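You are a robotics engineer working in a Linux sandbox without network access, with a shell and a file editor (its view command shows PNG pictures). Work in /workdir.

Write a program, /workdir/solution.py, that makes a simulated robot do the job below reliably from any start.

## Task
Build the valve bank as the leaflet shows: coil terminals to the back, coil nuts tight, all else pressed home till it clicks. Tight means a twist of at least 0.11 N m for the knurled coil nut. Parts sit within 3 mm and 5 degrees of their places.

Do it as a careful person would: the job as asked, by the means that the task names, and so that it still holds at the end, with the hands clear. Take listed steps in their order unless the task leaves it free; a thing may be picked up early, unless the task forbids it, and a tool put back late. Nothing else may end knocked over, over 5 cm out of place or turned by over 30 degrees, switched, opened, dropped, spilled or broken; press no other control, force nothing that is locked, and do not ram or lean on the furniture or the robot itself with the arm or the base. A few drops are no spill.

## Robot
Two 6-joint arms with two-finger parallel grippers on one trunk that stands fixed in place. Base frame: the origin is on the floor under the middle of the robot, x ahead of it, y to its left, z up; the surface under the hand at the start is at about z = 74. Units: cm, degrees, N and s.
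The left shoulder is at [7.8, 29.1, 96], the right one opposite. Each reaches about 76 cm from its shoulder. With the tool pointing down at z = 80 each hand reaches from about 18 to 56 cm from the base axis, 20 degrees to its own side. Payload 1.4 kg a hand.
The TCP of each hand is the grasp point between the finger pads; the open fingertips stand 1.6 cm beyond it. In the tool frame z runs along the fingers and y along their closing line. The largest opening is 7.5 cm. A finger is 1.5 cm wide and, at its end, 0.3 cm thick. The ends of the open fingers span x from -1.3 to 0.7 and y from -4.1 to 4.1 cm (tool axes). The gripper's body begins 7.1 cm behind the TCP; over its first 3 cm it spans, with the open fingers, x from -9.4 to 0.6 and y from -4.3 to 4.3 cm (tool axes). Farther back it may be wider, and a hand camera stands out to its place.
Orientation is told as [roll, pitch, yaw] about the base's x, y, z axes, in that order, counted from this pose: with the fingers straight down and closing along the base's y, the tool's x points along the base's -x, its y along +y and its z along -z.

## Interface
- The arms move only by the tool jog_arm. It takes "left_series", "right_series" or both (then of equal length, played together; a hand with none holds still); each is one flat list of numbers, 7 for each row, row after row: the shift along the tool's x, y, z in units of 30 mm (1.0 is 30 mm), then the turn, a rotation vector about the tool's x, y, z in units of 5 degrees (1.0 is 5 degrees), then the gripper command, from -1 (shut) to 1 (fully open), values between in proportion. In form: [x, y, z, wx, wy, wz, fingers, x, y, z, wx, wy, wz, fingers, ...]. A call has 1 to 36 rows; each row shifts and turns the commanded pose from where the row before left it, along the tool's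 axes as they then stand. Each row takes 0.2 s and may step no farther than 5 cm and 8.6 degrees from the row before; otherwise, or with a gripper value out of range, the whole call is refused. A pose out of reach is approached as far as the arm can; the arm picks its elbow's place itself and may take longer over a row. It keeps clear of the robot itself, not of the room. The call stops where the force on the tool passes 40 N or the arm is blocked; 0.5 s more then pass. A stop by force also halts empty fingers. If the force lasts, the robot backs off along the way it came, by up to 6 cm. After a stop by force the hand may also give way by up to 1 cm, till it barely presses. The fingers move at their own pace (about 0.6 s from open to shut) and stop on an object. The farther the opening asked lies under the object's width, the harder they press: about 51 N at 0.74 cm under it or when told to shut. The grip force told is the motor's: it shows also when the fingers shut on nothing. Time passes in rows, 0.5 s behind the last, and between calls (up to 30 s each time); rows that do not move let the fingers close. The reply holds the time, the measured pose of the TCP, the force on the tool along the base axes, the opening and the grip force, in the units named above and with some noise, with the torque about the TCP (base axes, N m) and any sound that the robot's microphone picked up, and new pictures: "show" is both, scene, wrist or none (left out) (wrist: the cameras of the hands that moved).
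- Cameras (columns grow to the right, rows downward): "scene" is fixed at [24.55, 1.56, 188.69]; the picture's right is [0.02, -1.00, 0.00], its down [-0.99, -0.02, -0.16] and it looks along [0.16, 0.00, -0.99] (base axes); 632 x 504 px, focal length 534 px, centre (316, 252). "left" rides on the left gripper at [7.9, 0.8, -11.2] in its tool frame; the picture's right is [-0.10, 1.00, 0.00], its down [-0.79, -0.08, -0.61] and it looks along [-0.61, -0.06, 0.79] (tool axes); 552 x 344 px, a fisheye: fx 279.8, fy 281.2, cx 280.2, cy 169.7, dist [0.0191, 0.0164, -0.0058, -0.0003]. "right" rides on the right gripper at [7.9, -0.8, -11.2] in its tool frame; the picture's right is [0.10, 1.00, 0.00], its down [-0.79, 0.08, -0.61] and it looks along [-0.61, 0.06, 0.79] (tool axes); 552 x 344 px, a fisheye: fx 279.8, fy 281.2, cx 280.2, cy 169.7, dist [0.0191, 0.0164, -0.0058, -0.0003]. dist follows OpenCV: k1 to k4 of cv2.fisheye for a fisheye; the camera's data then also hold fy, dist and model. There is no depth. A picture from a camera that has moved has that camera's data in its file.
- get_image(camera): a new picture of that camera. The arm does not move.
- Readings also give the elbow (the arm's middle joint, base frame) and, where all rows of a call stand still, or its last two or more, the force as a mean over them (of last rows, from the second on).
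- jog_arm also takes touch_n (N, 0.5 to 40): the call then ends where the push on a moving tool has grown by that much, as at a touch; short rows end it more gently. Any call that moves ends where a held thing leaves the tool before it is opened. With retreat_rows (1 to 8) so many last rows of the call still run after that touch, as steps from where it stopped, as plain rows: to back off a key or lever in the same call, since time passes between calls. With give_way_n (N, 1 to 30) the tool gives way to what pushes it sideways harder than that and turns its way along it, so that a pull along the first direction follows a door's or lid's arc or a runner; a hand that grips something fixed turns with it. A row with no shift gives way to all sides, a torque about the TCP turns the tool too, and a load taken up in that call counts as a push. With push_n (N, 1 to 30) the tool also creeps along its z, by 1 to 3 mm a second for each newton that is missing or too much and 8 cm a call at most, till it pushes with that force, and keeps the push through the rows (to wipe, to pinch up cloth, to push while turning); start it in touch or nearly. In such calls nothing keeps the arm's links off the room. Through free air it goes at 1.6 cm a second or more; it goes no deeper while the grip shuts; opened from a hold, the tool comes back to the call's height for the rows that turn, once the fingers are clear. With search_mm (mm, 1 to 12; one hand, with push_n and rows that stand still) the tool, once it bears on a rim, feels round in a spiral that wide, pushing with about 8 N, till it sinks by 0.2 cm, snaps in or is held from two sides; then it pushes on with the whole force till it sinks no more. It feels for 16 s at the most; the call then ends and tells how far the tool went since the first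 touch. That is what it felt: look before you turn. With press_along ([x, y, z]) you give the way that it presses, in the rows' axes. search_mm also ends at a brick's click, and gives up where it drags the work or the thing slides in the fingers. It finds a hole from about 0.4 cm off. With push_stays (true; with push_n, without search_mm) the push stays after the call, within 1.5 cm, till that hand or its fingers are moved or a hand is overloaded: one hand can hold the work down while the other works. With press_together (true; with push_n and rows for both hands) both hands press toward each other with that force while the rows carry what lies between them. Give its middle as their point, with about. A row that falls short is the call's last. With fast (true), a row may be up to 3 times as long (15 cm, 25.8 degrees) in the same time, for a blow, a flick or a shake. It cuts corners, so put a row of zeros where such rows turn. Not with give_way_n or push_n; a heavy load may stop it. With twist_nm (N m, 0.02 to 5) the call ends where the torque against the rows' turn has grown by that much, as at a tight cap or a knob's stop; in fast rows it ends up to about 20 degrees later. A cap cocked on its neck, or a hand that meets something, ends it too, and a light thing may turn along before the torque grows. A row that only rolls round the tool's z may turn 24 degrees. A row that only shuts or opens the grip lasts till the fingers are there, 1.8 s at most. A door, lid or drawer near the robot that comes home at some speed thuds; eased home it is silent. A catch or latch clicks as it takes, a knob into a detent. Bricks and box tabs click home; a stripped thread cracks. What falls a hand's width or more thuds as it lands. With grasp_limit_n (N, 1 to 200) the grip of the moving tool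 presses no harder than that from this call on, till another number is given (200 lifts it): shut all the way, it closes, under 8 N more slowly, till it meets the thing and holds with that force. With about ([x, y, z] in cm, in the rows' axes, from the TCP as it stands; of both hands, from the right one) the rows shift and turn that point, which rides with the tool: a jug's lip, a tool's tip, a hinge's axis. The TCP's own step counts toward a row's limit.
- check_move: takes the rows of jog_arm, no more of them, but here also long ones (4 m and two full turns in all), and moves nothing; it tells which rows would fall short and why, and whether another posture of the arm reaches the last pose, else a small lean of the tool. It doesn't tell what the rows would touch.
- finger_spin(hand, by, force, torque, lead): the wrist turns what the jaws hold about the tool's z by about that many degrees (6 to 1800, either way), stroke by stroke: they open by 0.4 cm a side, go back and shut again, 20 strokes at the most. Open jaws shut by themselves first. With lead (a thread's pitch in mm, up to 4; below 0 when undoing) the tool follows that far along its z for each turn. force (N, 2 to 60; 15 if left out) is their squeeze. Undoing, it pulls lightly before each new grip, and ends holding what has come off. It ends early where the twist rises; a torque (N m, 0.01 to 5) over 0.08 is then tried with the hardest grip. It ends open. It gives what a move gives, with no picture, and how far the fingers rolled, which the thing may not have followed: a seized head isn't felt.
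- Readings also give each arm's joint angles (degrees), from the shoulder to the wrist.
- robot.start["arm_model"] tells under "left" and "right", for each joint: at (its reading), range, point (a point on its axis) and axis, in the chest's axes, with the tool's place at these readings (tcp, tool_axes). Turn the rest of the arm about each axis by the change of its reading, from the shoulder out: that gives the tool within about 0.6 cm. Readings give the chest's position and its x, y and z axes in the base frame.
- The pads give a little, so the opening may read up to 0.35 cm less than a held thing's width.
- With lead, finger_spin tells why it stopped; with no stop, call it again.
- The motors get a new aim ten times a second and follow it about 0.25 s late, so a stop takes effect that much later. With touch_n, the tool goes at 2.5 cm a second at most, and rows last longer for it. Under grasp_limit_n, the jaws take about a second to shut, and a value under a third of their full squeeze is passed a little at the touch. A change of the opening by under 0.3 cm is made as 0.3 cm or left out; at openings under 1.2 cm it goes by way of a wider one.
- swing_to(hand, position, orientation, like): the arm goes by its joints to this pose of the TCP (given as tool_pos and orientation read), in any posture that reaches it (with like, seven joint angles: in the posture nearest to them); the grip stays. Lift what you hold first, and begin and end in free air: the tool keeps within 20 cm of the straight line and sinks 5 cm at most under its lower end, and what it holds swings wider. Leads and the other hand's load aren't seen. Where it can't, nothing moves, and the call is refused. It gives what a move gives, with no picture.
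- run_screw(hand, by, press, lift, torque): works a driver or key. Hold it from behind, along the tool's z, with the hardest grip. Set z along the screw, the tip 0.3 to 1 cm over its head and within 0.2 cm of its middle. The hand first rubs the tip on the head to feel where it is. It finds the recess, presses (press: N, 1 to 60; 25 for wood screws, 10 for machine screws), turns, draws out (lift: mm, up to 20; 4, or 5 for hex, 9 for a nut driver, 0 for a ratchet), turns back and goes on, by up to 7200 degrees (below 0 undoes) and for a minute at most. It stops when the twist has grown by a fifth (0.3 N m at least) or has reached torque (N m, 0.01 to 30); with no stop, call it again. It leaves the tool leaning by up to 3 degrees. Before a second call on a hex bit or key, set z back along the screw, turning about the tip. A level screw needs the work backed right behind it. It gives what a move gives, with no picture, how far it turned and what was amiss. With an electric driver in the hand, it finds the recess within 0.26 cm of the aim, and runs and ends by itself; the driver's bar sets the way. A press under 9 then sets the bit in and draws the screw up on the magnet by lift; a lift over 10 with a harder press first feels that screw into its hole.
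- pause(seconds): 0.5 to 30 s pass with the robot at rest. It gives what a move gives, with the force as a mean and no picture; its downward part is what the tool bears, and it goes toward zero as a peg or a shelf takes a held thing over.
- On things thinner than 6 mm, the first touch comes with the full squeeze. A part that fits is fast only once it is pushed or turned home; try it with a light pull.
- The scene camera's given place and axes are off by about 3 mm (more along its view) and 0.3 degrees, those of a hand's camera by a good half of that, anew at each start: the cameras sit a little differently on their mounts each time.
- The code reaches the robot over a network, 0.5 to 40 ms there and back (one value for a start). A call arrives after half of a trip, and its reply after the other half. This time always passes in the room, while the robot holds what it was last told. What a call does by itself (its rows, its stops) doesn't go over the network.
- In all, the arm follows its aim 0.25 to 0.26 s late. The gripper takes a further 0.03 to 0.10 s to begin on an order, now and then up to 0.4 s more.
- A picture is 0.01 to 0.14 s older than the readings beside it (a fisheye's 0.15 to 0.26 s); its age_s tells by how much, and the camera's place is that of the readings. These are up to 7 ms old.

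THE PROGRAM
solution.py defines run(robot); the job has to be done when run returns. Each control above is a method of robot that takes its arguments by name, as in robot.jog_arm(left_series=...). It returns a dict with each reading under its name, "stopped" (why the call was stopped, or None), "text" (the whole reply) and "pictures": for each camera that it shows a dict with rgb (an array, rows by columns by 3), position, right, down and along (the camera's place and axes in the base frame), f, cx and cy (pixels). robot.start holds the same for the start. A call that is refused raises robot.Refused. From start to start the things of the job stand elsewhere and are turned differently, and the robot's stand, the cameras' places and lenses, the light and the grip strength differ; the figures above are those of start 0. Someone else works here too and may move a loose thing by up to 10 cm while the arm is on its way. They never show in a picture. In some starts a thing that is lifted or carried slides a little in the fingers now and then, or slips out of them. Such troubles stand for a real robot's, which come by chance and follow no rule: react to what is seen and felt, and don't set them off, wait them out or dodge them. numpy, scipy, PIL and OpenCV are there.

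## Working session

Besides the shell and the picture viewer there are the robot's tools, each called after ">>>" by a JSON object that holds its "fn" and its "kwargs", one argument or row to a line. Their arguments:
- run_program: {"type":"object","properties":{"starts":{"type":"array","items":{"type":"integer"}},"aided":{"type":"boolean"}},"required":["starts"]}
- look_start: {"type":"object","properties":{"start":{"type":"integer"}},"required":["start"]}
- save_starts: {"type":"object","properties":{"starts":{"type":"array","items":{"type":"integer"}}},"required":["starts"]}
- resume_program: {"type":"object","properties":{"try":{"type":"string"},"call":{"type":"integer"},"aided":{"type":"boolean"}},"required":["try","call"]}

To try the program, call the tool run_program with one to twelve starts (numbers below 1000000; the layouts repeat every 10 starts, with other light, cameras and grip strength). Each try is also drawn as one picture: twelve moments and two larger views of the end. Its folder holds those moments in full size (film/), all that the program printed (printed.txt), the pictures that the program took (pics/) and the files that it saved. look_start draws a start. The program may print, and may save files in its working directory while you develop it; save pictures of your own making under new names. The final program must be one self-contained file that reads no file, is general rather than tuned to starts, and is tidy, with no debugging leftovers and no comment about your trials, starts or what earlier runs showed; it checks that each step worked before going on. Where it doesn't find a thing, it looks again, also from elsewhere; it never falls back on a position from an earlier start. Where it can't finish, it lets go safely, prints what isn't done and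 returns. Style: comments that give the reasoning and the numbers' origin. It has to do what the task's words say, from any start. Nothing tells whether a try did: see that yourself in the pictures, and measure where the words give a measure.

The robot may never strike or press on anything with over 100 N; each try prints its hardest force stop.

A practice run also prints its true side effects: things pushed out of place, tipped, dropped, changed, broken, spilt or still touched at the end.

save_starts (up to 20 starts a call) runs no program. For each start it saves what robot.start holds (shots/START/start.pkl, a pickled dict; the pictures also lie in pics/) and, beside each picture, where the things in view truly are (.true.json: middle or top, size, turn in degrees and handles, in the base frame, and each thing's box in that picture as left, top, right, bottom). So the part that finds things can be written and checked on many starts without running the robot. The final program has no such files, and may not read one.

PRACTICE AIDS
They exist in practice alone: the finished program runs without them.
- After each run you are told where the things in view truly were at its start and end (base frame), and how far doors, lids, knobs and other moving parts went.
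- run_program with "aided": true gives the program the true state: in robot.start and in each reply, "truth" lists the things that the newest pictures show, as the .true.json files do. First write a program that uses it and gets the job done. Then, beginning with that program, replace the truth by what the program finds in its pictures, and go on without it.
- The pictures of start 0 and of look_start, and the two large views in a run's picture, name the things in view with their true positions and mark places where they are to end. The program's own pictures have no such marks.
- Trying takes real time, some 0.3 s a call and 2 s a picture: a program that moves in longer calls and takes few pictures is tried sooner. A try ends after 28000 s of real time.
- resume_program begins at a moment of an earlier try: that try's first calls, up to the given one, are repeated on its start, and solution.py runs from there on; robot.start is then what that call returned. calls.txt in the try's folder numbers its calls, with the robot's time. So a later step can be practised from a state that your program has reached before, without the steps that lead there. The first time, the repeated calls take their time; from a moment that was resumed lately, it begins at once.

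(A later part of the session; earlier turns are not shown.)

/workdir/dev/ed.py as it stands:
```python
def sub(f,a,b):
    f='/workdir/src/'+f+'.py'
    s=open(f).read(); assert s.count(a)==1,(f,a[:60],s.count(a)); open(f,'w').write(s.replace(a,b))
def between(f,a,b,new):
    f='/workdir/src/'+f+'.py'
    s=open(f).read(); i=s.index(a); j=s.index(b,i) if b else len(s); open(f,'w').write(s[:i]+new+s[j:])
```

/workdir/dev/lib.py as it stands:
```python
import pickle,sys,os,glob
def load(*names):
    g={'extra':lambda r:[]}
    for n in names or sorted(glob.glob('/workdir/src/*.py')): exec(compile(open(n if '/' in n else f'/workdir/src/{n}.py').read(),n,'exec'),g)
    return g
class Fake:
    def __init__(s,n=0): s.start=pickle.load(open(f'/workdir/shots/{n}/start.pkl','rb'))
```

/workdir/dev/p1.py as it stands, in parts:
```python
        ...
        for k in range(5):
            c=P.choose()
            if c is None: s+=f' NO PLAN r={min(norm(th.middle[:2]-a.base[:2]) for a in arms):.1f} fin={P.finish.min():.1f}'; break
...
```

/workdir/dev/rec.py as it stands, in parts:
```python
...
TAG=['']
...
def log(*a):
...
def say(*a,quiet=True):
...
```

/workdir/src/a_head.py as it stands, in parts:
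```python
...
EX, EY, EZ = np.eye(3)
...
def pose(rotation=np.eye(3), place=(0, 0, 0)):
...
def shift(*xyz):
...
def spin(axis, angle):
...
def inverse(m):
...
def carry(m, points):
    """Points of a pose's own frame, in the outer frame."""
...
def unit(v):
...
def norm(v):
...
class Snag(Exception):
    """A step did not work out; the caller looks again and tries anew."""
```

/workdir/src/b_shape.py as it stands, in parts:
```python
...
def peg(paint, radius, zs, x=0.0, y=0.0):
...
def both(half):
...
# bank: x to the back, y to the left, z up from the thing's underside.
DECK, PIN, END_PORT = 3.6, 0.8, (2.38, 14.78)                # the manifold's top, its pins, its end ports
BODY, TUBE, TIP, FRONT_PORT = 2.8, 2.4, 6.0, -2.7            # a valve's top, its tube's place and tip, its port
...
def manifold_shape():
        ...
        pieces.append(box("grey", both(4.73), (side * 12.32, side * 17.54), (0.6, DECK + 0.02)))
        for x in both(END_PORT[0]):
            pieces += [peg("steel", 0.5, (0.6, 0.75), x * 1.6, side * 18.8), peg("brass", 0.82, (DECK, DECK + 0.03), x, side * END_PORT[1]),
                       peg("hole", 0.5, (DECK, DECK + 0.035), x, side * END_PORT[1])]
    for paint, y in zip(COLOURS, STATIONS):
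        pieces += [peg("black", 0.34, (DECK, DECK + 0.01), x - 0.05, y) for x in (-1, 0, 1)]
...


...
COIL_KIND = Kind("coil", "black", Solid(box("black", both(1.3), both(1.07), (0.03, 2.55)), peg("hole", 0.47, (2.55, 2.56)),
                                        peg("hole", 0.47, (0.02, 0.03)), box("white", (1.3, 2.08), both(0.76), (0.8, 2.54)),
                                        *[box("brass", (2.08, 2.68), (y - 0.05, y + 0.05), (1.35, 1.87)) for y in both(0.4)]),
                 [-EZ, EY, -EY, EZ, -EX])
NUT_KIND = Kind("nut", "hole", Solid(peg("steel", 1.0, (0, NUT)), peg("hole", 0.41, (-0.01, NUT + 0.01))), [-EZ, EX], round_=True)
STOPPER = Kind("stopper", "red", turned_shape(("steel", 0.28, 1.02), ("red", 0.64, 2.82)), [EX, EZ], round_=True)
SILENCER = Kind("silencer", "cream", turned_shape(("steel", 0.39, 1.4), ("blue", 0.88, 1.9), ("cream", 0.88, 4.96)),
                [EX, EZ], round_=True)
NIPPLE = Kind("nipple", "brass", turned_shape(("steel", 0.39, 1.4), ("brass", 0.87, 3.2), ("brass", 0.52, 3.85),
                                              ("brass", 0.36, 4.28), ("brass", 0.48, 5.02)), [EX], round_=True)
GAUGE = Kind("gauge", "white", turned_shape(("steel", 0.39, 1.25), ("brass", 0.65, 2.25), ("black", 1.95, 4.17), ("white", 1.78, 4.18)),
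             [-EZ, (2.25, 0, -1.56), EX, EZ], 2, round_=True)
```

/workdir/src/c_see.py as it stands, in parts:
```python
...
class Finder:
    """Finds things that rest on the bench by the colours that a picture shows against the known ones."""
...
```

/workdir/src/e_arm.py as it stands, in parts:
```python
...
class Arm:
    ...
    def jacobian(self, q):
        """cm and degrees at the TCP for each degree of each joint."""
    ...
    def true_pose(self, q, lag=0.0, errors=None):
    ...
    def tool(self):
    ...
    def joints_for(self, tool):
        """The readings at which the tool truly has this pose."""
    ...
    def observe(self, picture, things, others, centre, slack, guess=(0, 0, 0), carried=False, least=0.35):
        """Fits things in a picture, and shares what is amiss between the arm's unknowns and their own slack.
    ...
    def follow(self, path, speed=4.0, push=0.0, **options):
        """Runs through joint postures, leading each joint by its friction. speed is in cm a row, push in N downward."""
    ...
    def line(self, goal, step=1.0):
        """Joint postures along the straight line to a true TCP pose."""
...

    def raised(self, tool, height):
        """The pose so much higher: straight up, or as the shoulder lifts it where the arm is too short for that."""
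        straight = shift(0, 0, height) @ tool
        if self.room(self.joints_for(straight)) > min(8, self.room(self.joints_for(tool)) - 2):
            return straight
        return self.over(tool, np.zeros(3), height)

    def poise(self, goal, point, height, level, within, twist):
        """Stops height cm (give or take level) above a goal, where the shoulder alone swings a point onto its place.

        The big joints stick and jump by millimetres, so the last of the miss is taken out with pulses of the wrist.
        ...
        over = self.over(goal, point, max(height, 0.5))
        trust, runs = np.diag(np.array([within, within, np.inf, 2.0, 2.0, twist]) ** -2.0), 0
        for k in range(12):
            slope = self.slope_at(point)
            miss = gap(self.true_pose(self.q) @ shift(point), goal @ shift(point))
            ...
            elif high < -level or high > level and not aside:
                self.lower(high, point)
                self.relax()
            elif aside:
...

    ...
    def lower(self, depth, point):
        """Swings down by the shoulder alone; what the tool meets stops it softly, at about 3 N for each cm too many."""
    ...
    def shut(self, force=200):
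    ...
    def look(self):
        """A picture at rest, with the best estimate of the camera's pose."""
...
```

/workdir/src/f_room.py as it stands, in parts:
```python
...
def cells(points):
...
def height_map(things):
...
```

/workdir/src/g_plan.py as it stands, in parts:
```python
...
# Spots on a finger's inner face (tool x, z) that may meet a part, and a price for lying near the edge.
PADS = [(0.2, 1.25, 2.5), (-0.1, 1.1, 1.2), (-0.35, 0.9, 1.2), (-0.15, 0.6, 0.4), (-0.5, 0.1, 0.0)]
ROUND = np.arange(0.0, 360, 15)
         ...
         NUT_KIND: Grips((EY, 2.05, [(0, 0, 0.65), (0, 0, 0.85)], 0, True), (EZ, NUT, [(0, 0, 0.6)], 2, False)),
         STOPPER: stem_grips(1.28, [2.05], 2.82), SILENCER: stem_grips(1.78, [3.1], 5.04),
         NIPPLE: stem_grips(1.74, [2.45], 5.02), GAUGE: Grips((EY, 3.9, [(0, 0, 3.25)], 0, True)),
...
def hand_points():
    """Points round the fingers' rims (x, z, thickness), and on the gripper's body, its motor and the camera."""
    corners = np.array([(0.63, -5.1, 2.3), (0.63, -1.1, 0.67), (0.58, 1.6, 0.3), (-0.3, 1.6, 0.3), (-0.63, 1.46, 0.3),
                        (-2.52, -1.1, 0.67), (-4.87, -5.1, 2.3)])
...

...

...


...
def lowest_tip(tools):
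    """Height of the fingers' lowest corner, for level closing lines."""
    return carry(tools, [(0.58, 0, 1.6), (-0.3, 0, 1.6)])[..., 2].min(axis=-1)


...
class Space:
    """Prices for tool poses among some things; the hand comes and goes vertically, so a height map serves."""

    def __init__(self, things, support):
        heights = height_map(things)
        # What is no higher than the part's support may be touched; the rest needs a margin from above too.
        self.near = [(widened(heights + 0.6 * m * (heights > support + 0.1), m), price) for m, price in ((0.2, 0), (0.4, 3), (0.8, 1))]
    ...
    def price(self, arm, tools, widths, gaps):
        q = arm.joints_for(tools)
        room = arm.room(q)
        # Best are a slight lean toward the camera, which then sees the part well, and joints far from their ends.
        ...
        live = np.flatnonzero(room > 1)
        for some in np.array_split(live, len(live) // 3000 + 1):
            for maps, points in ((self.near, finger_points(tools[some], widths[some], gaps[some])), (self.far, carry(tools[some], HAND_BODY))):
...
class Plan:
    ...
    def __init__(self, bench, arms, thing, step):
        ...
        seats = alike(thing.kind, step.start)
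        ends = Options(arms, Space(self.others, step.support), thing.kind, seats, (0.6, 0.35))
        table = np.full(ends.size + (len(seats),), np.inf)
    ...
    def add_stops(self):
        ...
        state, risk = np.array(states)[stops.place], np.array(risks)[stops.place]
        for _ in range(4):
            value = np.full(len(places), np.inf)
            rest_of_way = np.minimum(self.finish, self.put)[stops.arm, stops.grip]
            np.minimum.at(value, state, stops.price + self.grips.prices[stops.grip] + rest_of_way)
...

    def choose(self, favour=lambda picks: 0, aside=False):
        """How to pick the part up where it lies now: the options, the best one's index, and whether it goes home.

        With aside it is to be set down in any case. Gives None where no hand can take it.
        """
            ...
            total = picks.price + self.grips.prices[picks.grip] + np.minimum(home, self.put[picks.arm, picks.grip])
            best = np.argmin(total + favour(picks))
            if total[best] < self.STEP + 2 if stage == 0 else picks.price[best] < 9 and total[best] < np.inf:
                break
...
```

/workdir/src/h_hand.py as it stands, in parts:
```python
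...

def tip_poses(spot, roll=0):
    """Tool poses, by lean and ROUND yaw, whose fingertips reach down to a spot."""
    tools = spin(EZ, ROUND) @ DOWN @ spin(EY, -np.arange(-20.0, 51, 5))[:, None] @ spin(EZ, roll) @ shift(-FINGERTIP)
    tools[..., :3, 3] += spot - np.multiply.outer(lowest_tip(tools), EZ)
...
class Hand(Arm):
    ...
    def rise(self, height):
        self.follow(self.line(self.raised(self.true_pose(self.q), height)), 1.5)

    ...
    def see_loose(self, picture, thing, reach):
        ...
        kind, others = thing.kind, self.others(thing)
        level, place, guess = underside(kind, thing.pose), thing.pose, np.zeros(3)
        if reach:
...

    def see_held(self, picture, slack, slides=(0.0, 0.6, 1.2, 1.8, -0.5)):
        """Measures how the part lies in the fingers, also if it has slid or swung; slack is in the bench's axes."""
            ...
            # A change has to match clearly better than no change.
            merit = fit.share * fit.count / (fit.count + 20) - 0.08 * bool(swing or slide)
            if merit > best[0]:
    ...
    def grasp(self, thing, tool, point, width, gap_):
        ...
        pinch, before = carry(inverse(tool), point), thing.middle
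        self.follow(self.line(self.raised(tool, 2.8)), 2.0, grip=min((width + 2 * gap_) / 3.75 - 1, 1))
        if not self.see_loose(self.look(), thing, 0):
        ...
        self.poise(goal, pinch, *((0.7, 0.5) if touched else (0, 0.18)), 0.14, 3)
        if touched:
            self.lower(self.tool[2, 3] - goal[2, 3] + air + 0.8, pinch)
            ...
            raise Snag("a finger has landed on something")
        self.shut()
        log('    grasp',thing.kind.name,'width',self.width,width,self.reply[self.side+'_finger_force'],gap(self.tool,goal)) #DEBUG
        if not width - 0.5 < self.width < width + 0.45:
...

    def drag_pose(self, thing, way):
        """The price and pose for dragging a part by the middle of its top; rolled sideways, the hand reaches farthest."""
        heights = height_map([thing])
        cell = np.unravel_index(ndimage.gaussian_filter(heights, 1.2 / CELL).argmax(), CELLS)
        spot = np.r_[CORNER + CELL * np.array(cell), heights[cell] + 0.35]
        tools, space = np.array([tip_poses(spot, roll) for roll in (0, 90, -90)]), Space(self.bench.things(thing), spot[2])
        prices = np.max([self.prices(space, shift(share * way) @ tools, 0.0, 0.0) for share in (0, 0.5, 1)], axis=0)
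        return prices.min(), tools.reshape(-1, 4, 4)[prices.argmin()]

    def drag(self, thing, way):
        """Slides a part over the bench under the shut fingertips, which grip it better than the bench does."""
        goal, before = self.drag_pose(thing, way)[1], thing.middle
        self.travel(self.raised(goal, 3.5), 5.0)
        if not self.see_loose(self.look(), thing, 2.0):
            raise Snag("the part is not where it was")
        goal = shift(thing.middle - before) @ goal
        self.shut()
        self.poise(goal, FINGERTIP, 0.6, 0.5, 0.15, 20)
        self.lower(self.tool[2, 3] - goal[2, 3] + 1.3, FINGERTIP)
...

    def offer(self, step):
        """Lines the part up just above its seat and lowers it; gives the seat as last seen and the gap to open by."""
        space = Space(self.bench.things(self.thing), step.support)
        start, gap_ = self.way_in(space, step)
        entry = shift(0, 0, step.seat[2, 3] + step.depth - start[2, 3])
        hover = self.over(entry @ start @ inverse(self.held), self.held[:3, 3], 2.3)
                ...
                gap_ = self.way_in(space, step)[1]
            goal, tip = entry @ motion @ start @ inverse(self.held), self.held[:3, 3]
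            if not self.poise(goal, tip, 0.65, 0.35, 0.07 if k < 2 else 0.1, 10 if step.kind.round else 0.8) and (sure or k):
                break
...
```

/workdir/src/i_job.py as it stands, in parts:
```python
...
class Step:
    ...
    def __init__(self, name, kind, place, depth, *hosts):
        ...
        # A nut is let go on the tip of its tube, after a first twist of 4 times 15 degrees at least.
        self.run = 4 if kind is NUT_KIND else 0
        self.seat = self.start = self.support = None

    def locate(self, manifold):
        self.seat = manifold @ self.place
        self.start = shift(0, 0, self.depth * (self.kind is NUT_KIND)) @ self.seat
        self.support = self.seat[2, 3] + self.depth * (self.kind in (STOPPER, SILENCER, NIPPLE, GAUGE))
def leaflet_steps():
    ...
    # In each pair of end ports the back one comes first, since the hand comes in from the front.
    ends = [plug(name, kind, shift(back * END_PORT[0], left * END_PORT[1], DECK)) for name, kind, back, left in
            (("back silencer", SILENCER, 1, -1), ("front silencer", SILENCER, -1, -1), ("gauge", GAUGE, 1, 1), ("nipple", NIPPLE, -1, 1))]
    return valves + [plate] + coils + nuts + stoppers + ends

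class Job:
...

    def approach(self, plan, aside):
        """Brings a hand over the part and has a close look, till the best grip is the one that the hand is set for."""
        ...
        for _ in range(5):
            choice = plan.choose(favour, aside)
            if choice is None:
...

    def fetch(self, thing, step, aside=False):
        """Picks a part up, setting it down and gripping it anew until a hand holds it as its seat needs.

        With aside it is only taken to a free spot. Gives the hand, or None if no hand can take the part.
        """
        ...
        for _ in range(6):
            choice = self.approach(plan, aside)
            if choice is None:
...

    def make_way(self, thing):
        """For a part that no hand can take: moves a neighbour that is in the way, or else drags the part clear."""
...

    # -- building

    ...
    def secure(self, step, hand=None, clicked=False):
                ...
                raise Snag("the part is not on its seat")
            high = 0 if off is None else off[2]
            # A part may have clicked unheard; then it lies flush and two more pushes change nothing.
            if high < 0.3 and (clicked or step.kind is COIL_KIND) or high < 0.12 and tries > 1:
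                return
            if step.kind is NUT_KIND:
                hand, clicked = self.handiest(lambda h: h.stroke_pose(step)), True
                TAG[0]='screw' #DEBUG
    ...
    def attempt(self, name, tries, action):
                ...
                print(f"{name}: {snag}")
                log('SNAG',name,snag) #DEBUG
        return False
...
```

View /workdir/v/m.png

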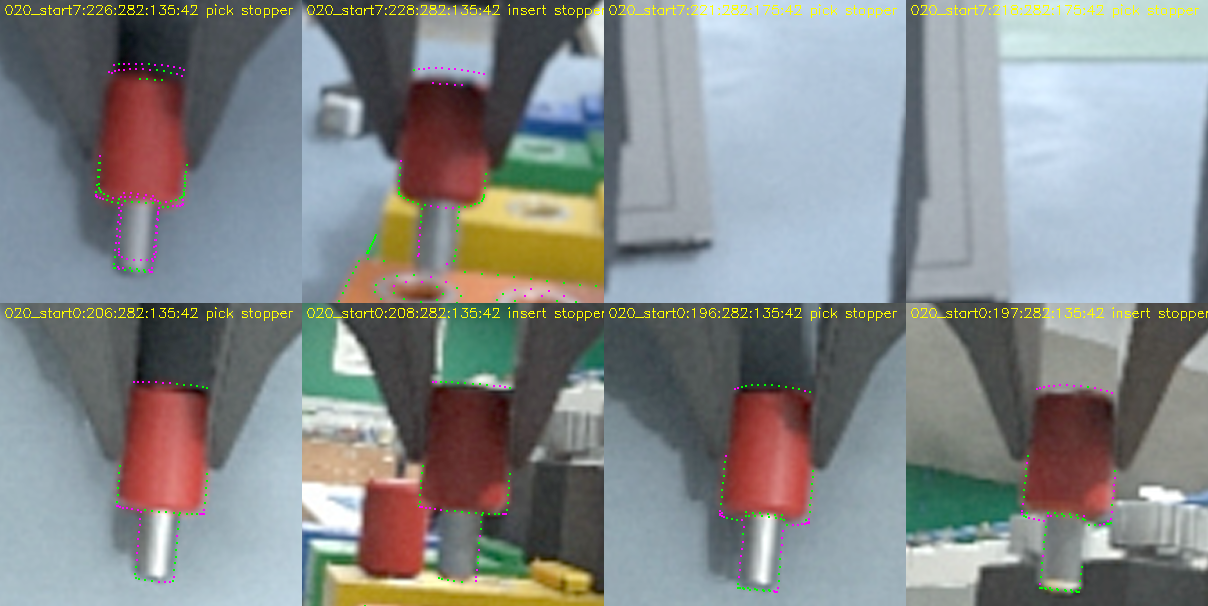

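```bash
cd /workdir; cat runs/020_start*/log.txt | awk '$1=="obs"&&$2==1&&$3<6 {print $3,$7}' | python3 -c "
import sys,collections,numpy as np
D=collections.defaultdict(list)
for l in sys.stdin: a,b=l.split(); D[a].append(float(b))
for k in sorted(D): print(k,len(D[k]),np.round(np.percentile(D[k],[3,10,25,50,90]),2))"
PYTHONPATH=dev python3 - <<'E'
from ed import *
# ports
sub('b_shape','DECK, PIN, END_PORT = 3.6, 0.8, (2.38, 14.78)                # the manifold\'s top, its pins, its end ports',
 'DECK, PIN = 3.6, 0.8                                         # the manifold\'s top and its pins\nEND_PORTS = [(2.41, -14.78), (-2.35, -14.78), (2.04, 14.98), (-2.72, 14.98)]      # right and left, back and front')
sub('b_shape','''        for x in both(END_PORT[0]):
            pieces += [peg("steel", 0.5, (0.6, 0.75), x * 1.6, side * 18.8), peg("brass", 0.82, (DECK, DECK + 0.03), x, side * END_PORT[1]),
                       peg("hole", 0.5, (DECK, DECK + 0.035), x, side * END_PORT[1])]
''','''        pieces += [peg("steel", 0.5, (0.6, 0.75), x, side * 18.8) for x in both(3.8)]
    for port in END_PORTS:
        pieces += [peg("brass", 0.82, (DECK, DECK + 0.03), *port), peg("hole", 0.5, (DECK, DECK + 0.035), *port)]
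''')
between('i_job','    ends = [plug(','    return valves + [plate]','''    names, kinds = ("back silencer", "front silencer", "gauge", "nipple"), (SILENCER, SILENCER, GAUGE, NIPPLE)
    ends = [plug(name, kind, shift(*port, DECK)) for name, kind, port in zip(names, kinds, END_PORTS)]
''')
sub('b_shape','("steel", 0.28, 1.02), ("red", 0.64, 2.82)','("steel", 0.25, 1.02), ("red", 0.635, 2.8)')
sub('g_plan','stem_grips(1.28, [2.05], 2.82)','stem_grips(1.27, [2.05], 2.8)')
# finger corner
sub('g_plan','(0.58, 1.6, 0.3), (-0.3, 1.6, 0.3), (-0.63, 1.46, 0.3),','(0.58, 1.6, 0.3), (-0.8, 1.6, 0.3),')
sub('g_plan','[(0.58, 0, 1.6), (-0.3, 0, 1.6)]','[(0.58, 0, 1.6), (-0.8, 0, 1.6)]')
sub('g_plan','PADS = [(0.2, 1.25, 2.5), (-0.1, 1.1, 1.2), (-0.35, 0.9, 1.2),','PADS = [(0.2, 1.25, 2.5), (-0.1, 1.1, 1.2), (-0.37, 1.14, 1.5), (-0.35, 0.9, 1.2),')
# reach pricing
sub('g_plan','''    def __init__(self, things, support):
        heights = height_map(things)
''','''    def __init__(self, things, support, lift=0.0):
        heights, self.lift = height_map(things), shift(0, 0, lift)
''')
sub('g_plan','''"""Prices for tool poses among some things; the hand comes and goes vertically, so a height map serves."""''','''"""Prices for tool poses among some things; the hand comes and goes vertically, so a height map serves.

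    lift is how far above each pose the arm has to reach as well.
    """''')
between('g_plan','        q = arm.joints_for(tools)\n        room','        for some in np.array_split(live','''        q = arm.joints_for(np.array([tools, self.lift @ tools]))
        room, elbow = arm.room(q).min(axis=0), q[..., 2].min(axis=0)
        # Best are a slight lean toward the camera, which then sees the part well, and joints far from their ends.
        lean = np.degrees(np.arcsin(np.clip(-tools[:, 2, 0], -1, 1)))
        out = np.maximum(1 - room / 15, 0) ** 2 * 4 + ((lean - 10) / 30) ** 2
        # A nearly straight elbow magnifies the friction in the force reading, and under 40 degrees leaves less than 1 cm.
        out = np.where((room > 1) & (elbow > 28), out + np.maximum(60 - elbow, 0) ** 2 / 220 + 0.7 * np.maximum(40 - elbow, 0), np.inf)
        live = np.flatnonzero(out < np.inf)
''')
sub('g_plan','ends = Options(arms, Space(self.others, step.support), thing.kind','ends = Options(arms, Space(self.others, step.support, step.lift), thing.kind')
sub('h_hand','space = Space(self.bench.things(self.thing), step.support)\n        start','space = Space(self.bench.things(self.thing), step.support, step.lift)\n        start')
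sub('h_hand','entry = shift(0, 0, step.seat[2, 3] + step.depth - start[2, 3])','entry = shift(0, 0, step.lift)')
sub('i_job','''        self.run = 4 if kind is NUT_KIND else 0
''','''        self.run, self.lift = (4, 0.0) if kind is NUT_KIND else (0, depth)
''')
sub('i_job','shift(0, 0, self.depth * (self.kind is NUT_KIND)) @ self.seat','shift(0, 0, self.depth - self.lift) @ self.seat')
sub('g_plan','def choose(self, favour=lambda picks: 0, aside=False):','def choose(self, favour=lambda picks: 0, aside=False, limit=13):')
sub('g_plan','Gives None where no hand can take it.','Gives None where no hand can take it for the limit\'s price.')
sub('g_plan','''            best = np.argmin(total + favour(picks))
''','''            total[picks.price > limit] = np.inf
            best = np.argmin(total + favour(picks))
''')
# vertical motion by shoulder and wrist
between('e_arm','    def raised(','    def poise(','''    def raised(self, tool, height):
        """The pose straight above, as the shoulder and the wrist's pitch reach it while the elbow stays as it is."""
        q = self.joints_for(tool)
        if self.room(q) < -3:
            raise Snag("out of reach")
        for _ in range(4):
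            q[[1, 3]] += np.linalg.lstsq(self.jacobian(q)[:3, [1, 3]], height / 4 * EZ, rcond=None)[0]
        return self.true_pose(q)

''')
sub('e_arm','''twist]) ** -2.0), 0
''','''twist]) ** -2.0), 0
        boost = 0.0
''')
sub('e_arm','''                self.lower(high, point)
''','''                # Short swings tend to fall short by 1 to 3 mm.
                boost = np.clip(boost * (boost * high > 0) + 0.1 * np.sign(high), -0.5, 0.5)
                self.lower(high + boost, point)
''')
between('h_hand','        self.follow(self.line(self.raised(tool, 2.8))','        if touched:','''        self.follow(self.line(self.raised(tool, 3.0)), 2.0, grip=min((width + 2 * gap_) / 3.75 - 1, 1))
        if not self.see_loose(self.look(), thing, 0):
            raise Snag("the part is not where it was")
        goal = shift(thing.middle - before) @ tool
        self.poise(self.raised(goal, 3.0), pinch, 0, 0.6, 0.3 * gap_ + 0.05, 3)
        self.rise(goal[2, 3] + 0.5 - self.tool[2, 3])
        # Where the fingertips come close to the bench, they go on till they touch it, which tells the height best.
        air = finger_points(goal, np.array([width]), gap_, False)[..., 2].min() - level
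        touched = air < 0.3
        self.poise(goal, pinch, *((0.5, 0.45) if touched else (0, 0.2)), 0.14, 3)
''')
sub('h_hand','self.follow(self.line(self.raised(self.true_pose(self.q), height)), 1.5)','self.follow(self.line(self.raised(self.true_pose(self.q), height)), 1.5 if height > 0 else 0.8, rest=2 * (height < 0))')
between('h_hand','        level, place, guess = underside','    def see_held','''        level, starts = underside(kind, thing.pose), [(thing.pose, np.zeros(3), 0.45 if reach else 0.33)]
        if reach:
            _, match, place = Finder(picture, others, self.bench.covers).search(kind, thing.middle, reach, level=level)
            guess = (carry(place, kind.solid.middle) - thing.middle) * [1, 1, 0]
            log('      find',kind.name,round(match,2),guess,np.argmax(-kind.downs@place[2,:3])) #DEBUG
            # A part that lies about where it was thought serves as a landmark for the arm.
            found = (shift(-guess) @ place, guess, 0.38) if norm(guess) < 1.2 else (place, guess * 1e-6, 0.38)
            # Seen from low down, colours may mislead; then the outline is sought where the part was.
            starts = [found] * (match > 0.2) + starts
        for place, guess, least in starts:
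            fit = self.observe(picture, [(kind.solid, place)], others, carry(place, kind.solid.middle), LOOSE, guess, least=least)
            if fit is not None:
                thing.pose = resting(kind, fit.motion @ place, level)
                return True
        return False

''')
sub('h_hand','- 0.08 * bool(swing or slide)','- 0.08 * bool(swing or slide) - 0.005 * abs(swing)')
# depth search
sub('h_hand','''    def offer(self, step):
        """Lines the part up just above its seat and lowers it; gives the seat as last seen and the gap to open by."""''','''    def offer(self, step, beyond):
        """Lines the part up just above its seat, or so many cm beyond it as the camera looks, and lowers it.

        Gives the seat as last seen and the gap to open by.
        """''')
sub('h_hand','''            goal, tip = entry @ motion @ start @ inverse(self.held), self.held[:3, 3]
''','''            aside = shift(beyond * unit((start[:3, 3] - picture.pose[:3, 3]) * [1, 1, 0]))
            goal, tip = aside @ entry @ motion @ start @ inverse(self.held), self.held[:3, 3]
''')
sub('h_hand','''        for _ in range(4):
            seat, gap_ = self.offer(step)
''','''        # One camera tells distance worst, to some 1.5 mm, so further tries are made nearer and farther.
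        for beyond in (0, -0.14, 0.14, -0.28, 0.28):
            seat, gap_ = self.offer(step, beyond)
''')
# drag
sub('h_hand','''def tip_poses(spot, roll=0):''','''def tip_poses(spot, roll=0):''')
sub('h_hand','np.arange(-20.0, 51, 5))[:, None] @ spin(EZ, roll)','np.arange(-20.0, 61 if roll else 51, 5))[:, None] @ spin(EZ, roll)')
between('h_hand','    def drag_pose(','        self.shut()\n        self.poise(goal, FINGERTIP, 0.6','''    def drag_pose(self, thing, way):
        """The price and pose for dragging a part by its top, just past the middle; rolled sideways, the hand reaches farthest."""
        heights = height_map([thing])
        cell = np.unravel_index(ndimage.gaussian_filter(heights, 1.2 / CELL).argmax(), CELLS)
        spot = np.r_[CORNER + CELL * np.array(cell), heights[cell] + 0.35] - 0.6 * unit(way)
        tools, space = np.vstack([tip_poses(spot, roll) for roll in (0, 90, -90)]), Space(self.bench.things(thing), spot[2])
        prices = np.max([self.prices(space, shift(share * way) @ tools, 0.0, 0.0) for share in (0, 0.5, 1)], axis=0)
        return prices.min(), tools.reshape(-1, 4, 4)[prices.argmin()]

    def drag(self, thing, way):
        """Slides a part over the bench under the shut fingertips, which grip it better than the bench does."""
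        for reach in (2.0, 0):
            goal, before = self.drag_pose(thing, way)[1], thing.middle
            self.travel(self.raised(goal, 3.5), 5.0)
            if not self.see_loose(self.look(), thing, reach):
                raise Snag("the part is not where it was")
        goal = shift(thing.middle - before) @ goal
''')
sub('i_job','def approach(self, plan, aside):','def approach(self, plan, aside, limit):')
sub('i_job','choice = plan.choose(favour, aside)','choice = plan.choose(favour, aside, limit)')
sub('i_job','def fetch(self, thing, step, aside=False):','def fetch(self, thing, step, aside=False, limit=13):')
sub('i_job','choice = self.approach(plan, aside)','choice = self.approach(plan, aside, limit)')
sub('g_plan','def choose(self, favour=lambda picks: 0, aside=False, limit=13):','def choose(self, favour, aside, limit):')
sub('i_job','Gives the hand, or None if no hand can take the part.','Gives the hand, or None if all grips cost more than the limit.')
between('i_job','    def make_way(','    # -- building','''    def drag(self, thing):
        """Drags a part to where it is easier to take; tells whether there is such a way."""
        others, points = self.bench.things(thing), carry(thing.pose, thing.kind.solid.points)
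        blocked = height_map(others) > points[:, 2].min() + 0.1
        ways = [length * way for length in (4, 8, 12, 16) for way in spin(EZ, ROUND[::2])[:, :3, 0]]
        ways = [way for way in ways if not blocked[cells(points + np.linspace(0.05, 1.1, 16)[:, None, None] * way)].any()
                and self.bench.covers(thing.middle + way + 12 * unit(way))]
        # The soft arm trails its command, so the part gets only some four fifths of the way.
        prices = [pick_price(self.hands, others, Thing(thing.kind, shift(0.8 * way) @ thing.pose)) + 0.3 * norm(way) for way in ways]
        for k in np.argsort(prices)[:8]:
            if prices[k] < 20 and min(hand.drag_pose(thing, ways[k])[0] for hand in self.hands) < 14:
                TAG[0]='drag'; say('== drag',thing.kind.name,thing.middle,ways[k],prices[k],[h.drag_pose(thing,ways[k])[0] for h in self.hands]) #DEBUG
                self.handiest(lambda hand: hand.drag_pose(thing, ways[k])).drag(thing, ways[k])
                self.survey()
                return True
        return False

    def make_way(self, thing):
        """For a part that is hard to take: moves a neighbour that is in the way, drags it clear, or else makes do."""
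        for other in sorted(self.bench.loose, key=lambda t: norm(t.middle - thing.middle))[1:5]:
            if pick_price(self.hands, self.bench.things(thing, other), thing) < 7:
                say('== blocker',other.kind.name,other.middle) #DEBUG
                if self.fetch(other, self.step_for(other.kind), aside=True):
                    return
        if not self.drag(thing) and not self.fetch(thing, self.step_for(thing.kind), aside=True, limit=99):
            raise Snag("no hand can take it")

''')
between('i_job','            high = 0 if off is None','            if step.kind is NUT_KIND:','''            high = 0 if off is None else off[2]
            # A part may have clicked unheard; then it lies about flush, and two more pushes change nothing.
            if (high < 0.3 and (clicked or step.kind is COIL_KIND) if step.kind in (COIL_KIND, NUT_KIND)
                    else clicked or high < 0.6 and tries > 1):
                return
''')
sub('i_job',"log('SNAG',name,snag)","log('SNAG',name,snag,[f.name for f in __import__('traceback').extract_tb(snag.__traceback__)][-4:])")
E
sed -i 's/c=P.choose()/c=P.choose(lambda p:0,False,13)/' dev/p1.py
cd dev; (python3 p1.py 0 1 2 3 4 > /tmp/a.txt 2>&1 &  python3 p1.py 5 6 7 8 9 > /tmp/b.txt 2>&1; wait); cat /tmp/a.txt /tmp/b.txt | grep -v "^green\|^yellow\|^orange" | sed 's/ tap .*//' | cut -c1-170;  cat /tmp/a.txt /tmp/b.txt | grep "^green\|^yellow\|^orange" | grep NO | cut -c1-100
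```

```text
1.2 44 [0.01 0.03 0.06 0.6  0.75]
1.6 28 [0.37 0.42 0.57 0.68 0.83]
2.6 115 [0.51 0.6  0.71 0.79 0.87]
2.7 28 [0.46 0.49 0.54 0.6  0.67]
2.9 21 [0.28 0.36 0.73 0.82 0.98]
4.1 18 [0.85 0.9  0.92 0.94 1.  ]
5.0 198 [0.61 0.7  0.75 0.82 0.91]
== layout 0
moves 30 68
== layout 1
plate (67,-3) NO PLAN r=66.6 fin=0.1
moves 26 61
== layout 2
stoppe (59,-27) NO PLAN r=52.6 fin=0.0
moves 27 61
== layout 3
moves 30 58
== layout 4
silenc (62,-4) NO PLAN r=61.4 fin=0.0
moves 27 59
== layout 5
moves 26 67
== layout 6
moves 28 59
== layout 7
stoppe (69,-57) NO PLAN r=68.7 fin=0.0
moves 27 63
== layout 8
plate (68,7) NO PLAN r=66.6 fin=0.1
nut (70,-56) NO PLAN r=69.3 fin=1.0 strokes 19 L50y-15 60.0 6 L10y90 165.0
moves 29 77
== layout 9
plate (72,26) NO PLAN r=66.6 fin=0.1
moves 29 59
```

```bash
cd /workdir && cat dev/mk.sh && dev/mk.sh && python3 dev/undef.py solution.py; wc -l src/*.py solution.py; ls; ls runs 2>/dev/null | tail
```

```text
#!/bin/bash
cd /workdir; cat src/*.py dev/rec.py "$@" > solution.py; python3 -m py_compile solution.py
undefined set()
unknown self attrs {'STEP'}
unused set()
    75 src/a_head.py
   183 src/b_shape.py
   258 src/c_see.py
   381 src/e_arm.py
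   109 src/f_room.py
   239 src/g_plan.py
   465 src/h_hand.py
   306 src/i_job.py
  2041 solution.py
  4057 total
__pycache__
dev
pics
runs
shots
solution.py
src
start0
v
016_start6
017_start0
018_start0
018_start6
019_start8
019_start9
020_start0
020_start1
020_start7
020_start8
```

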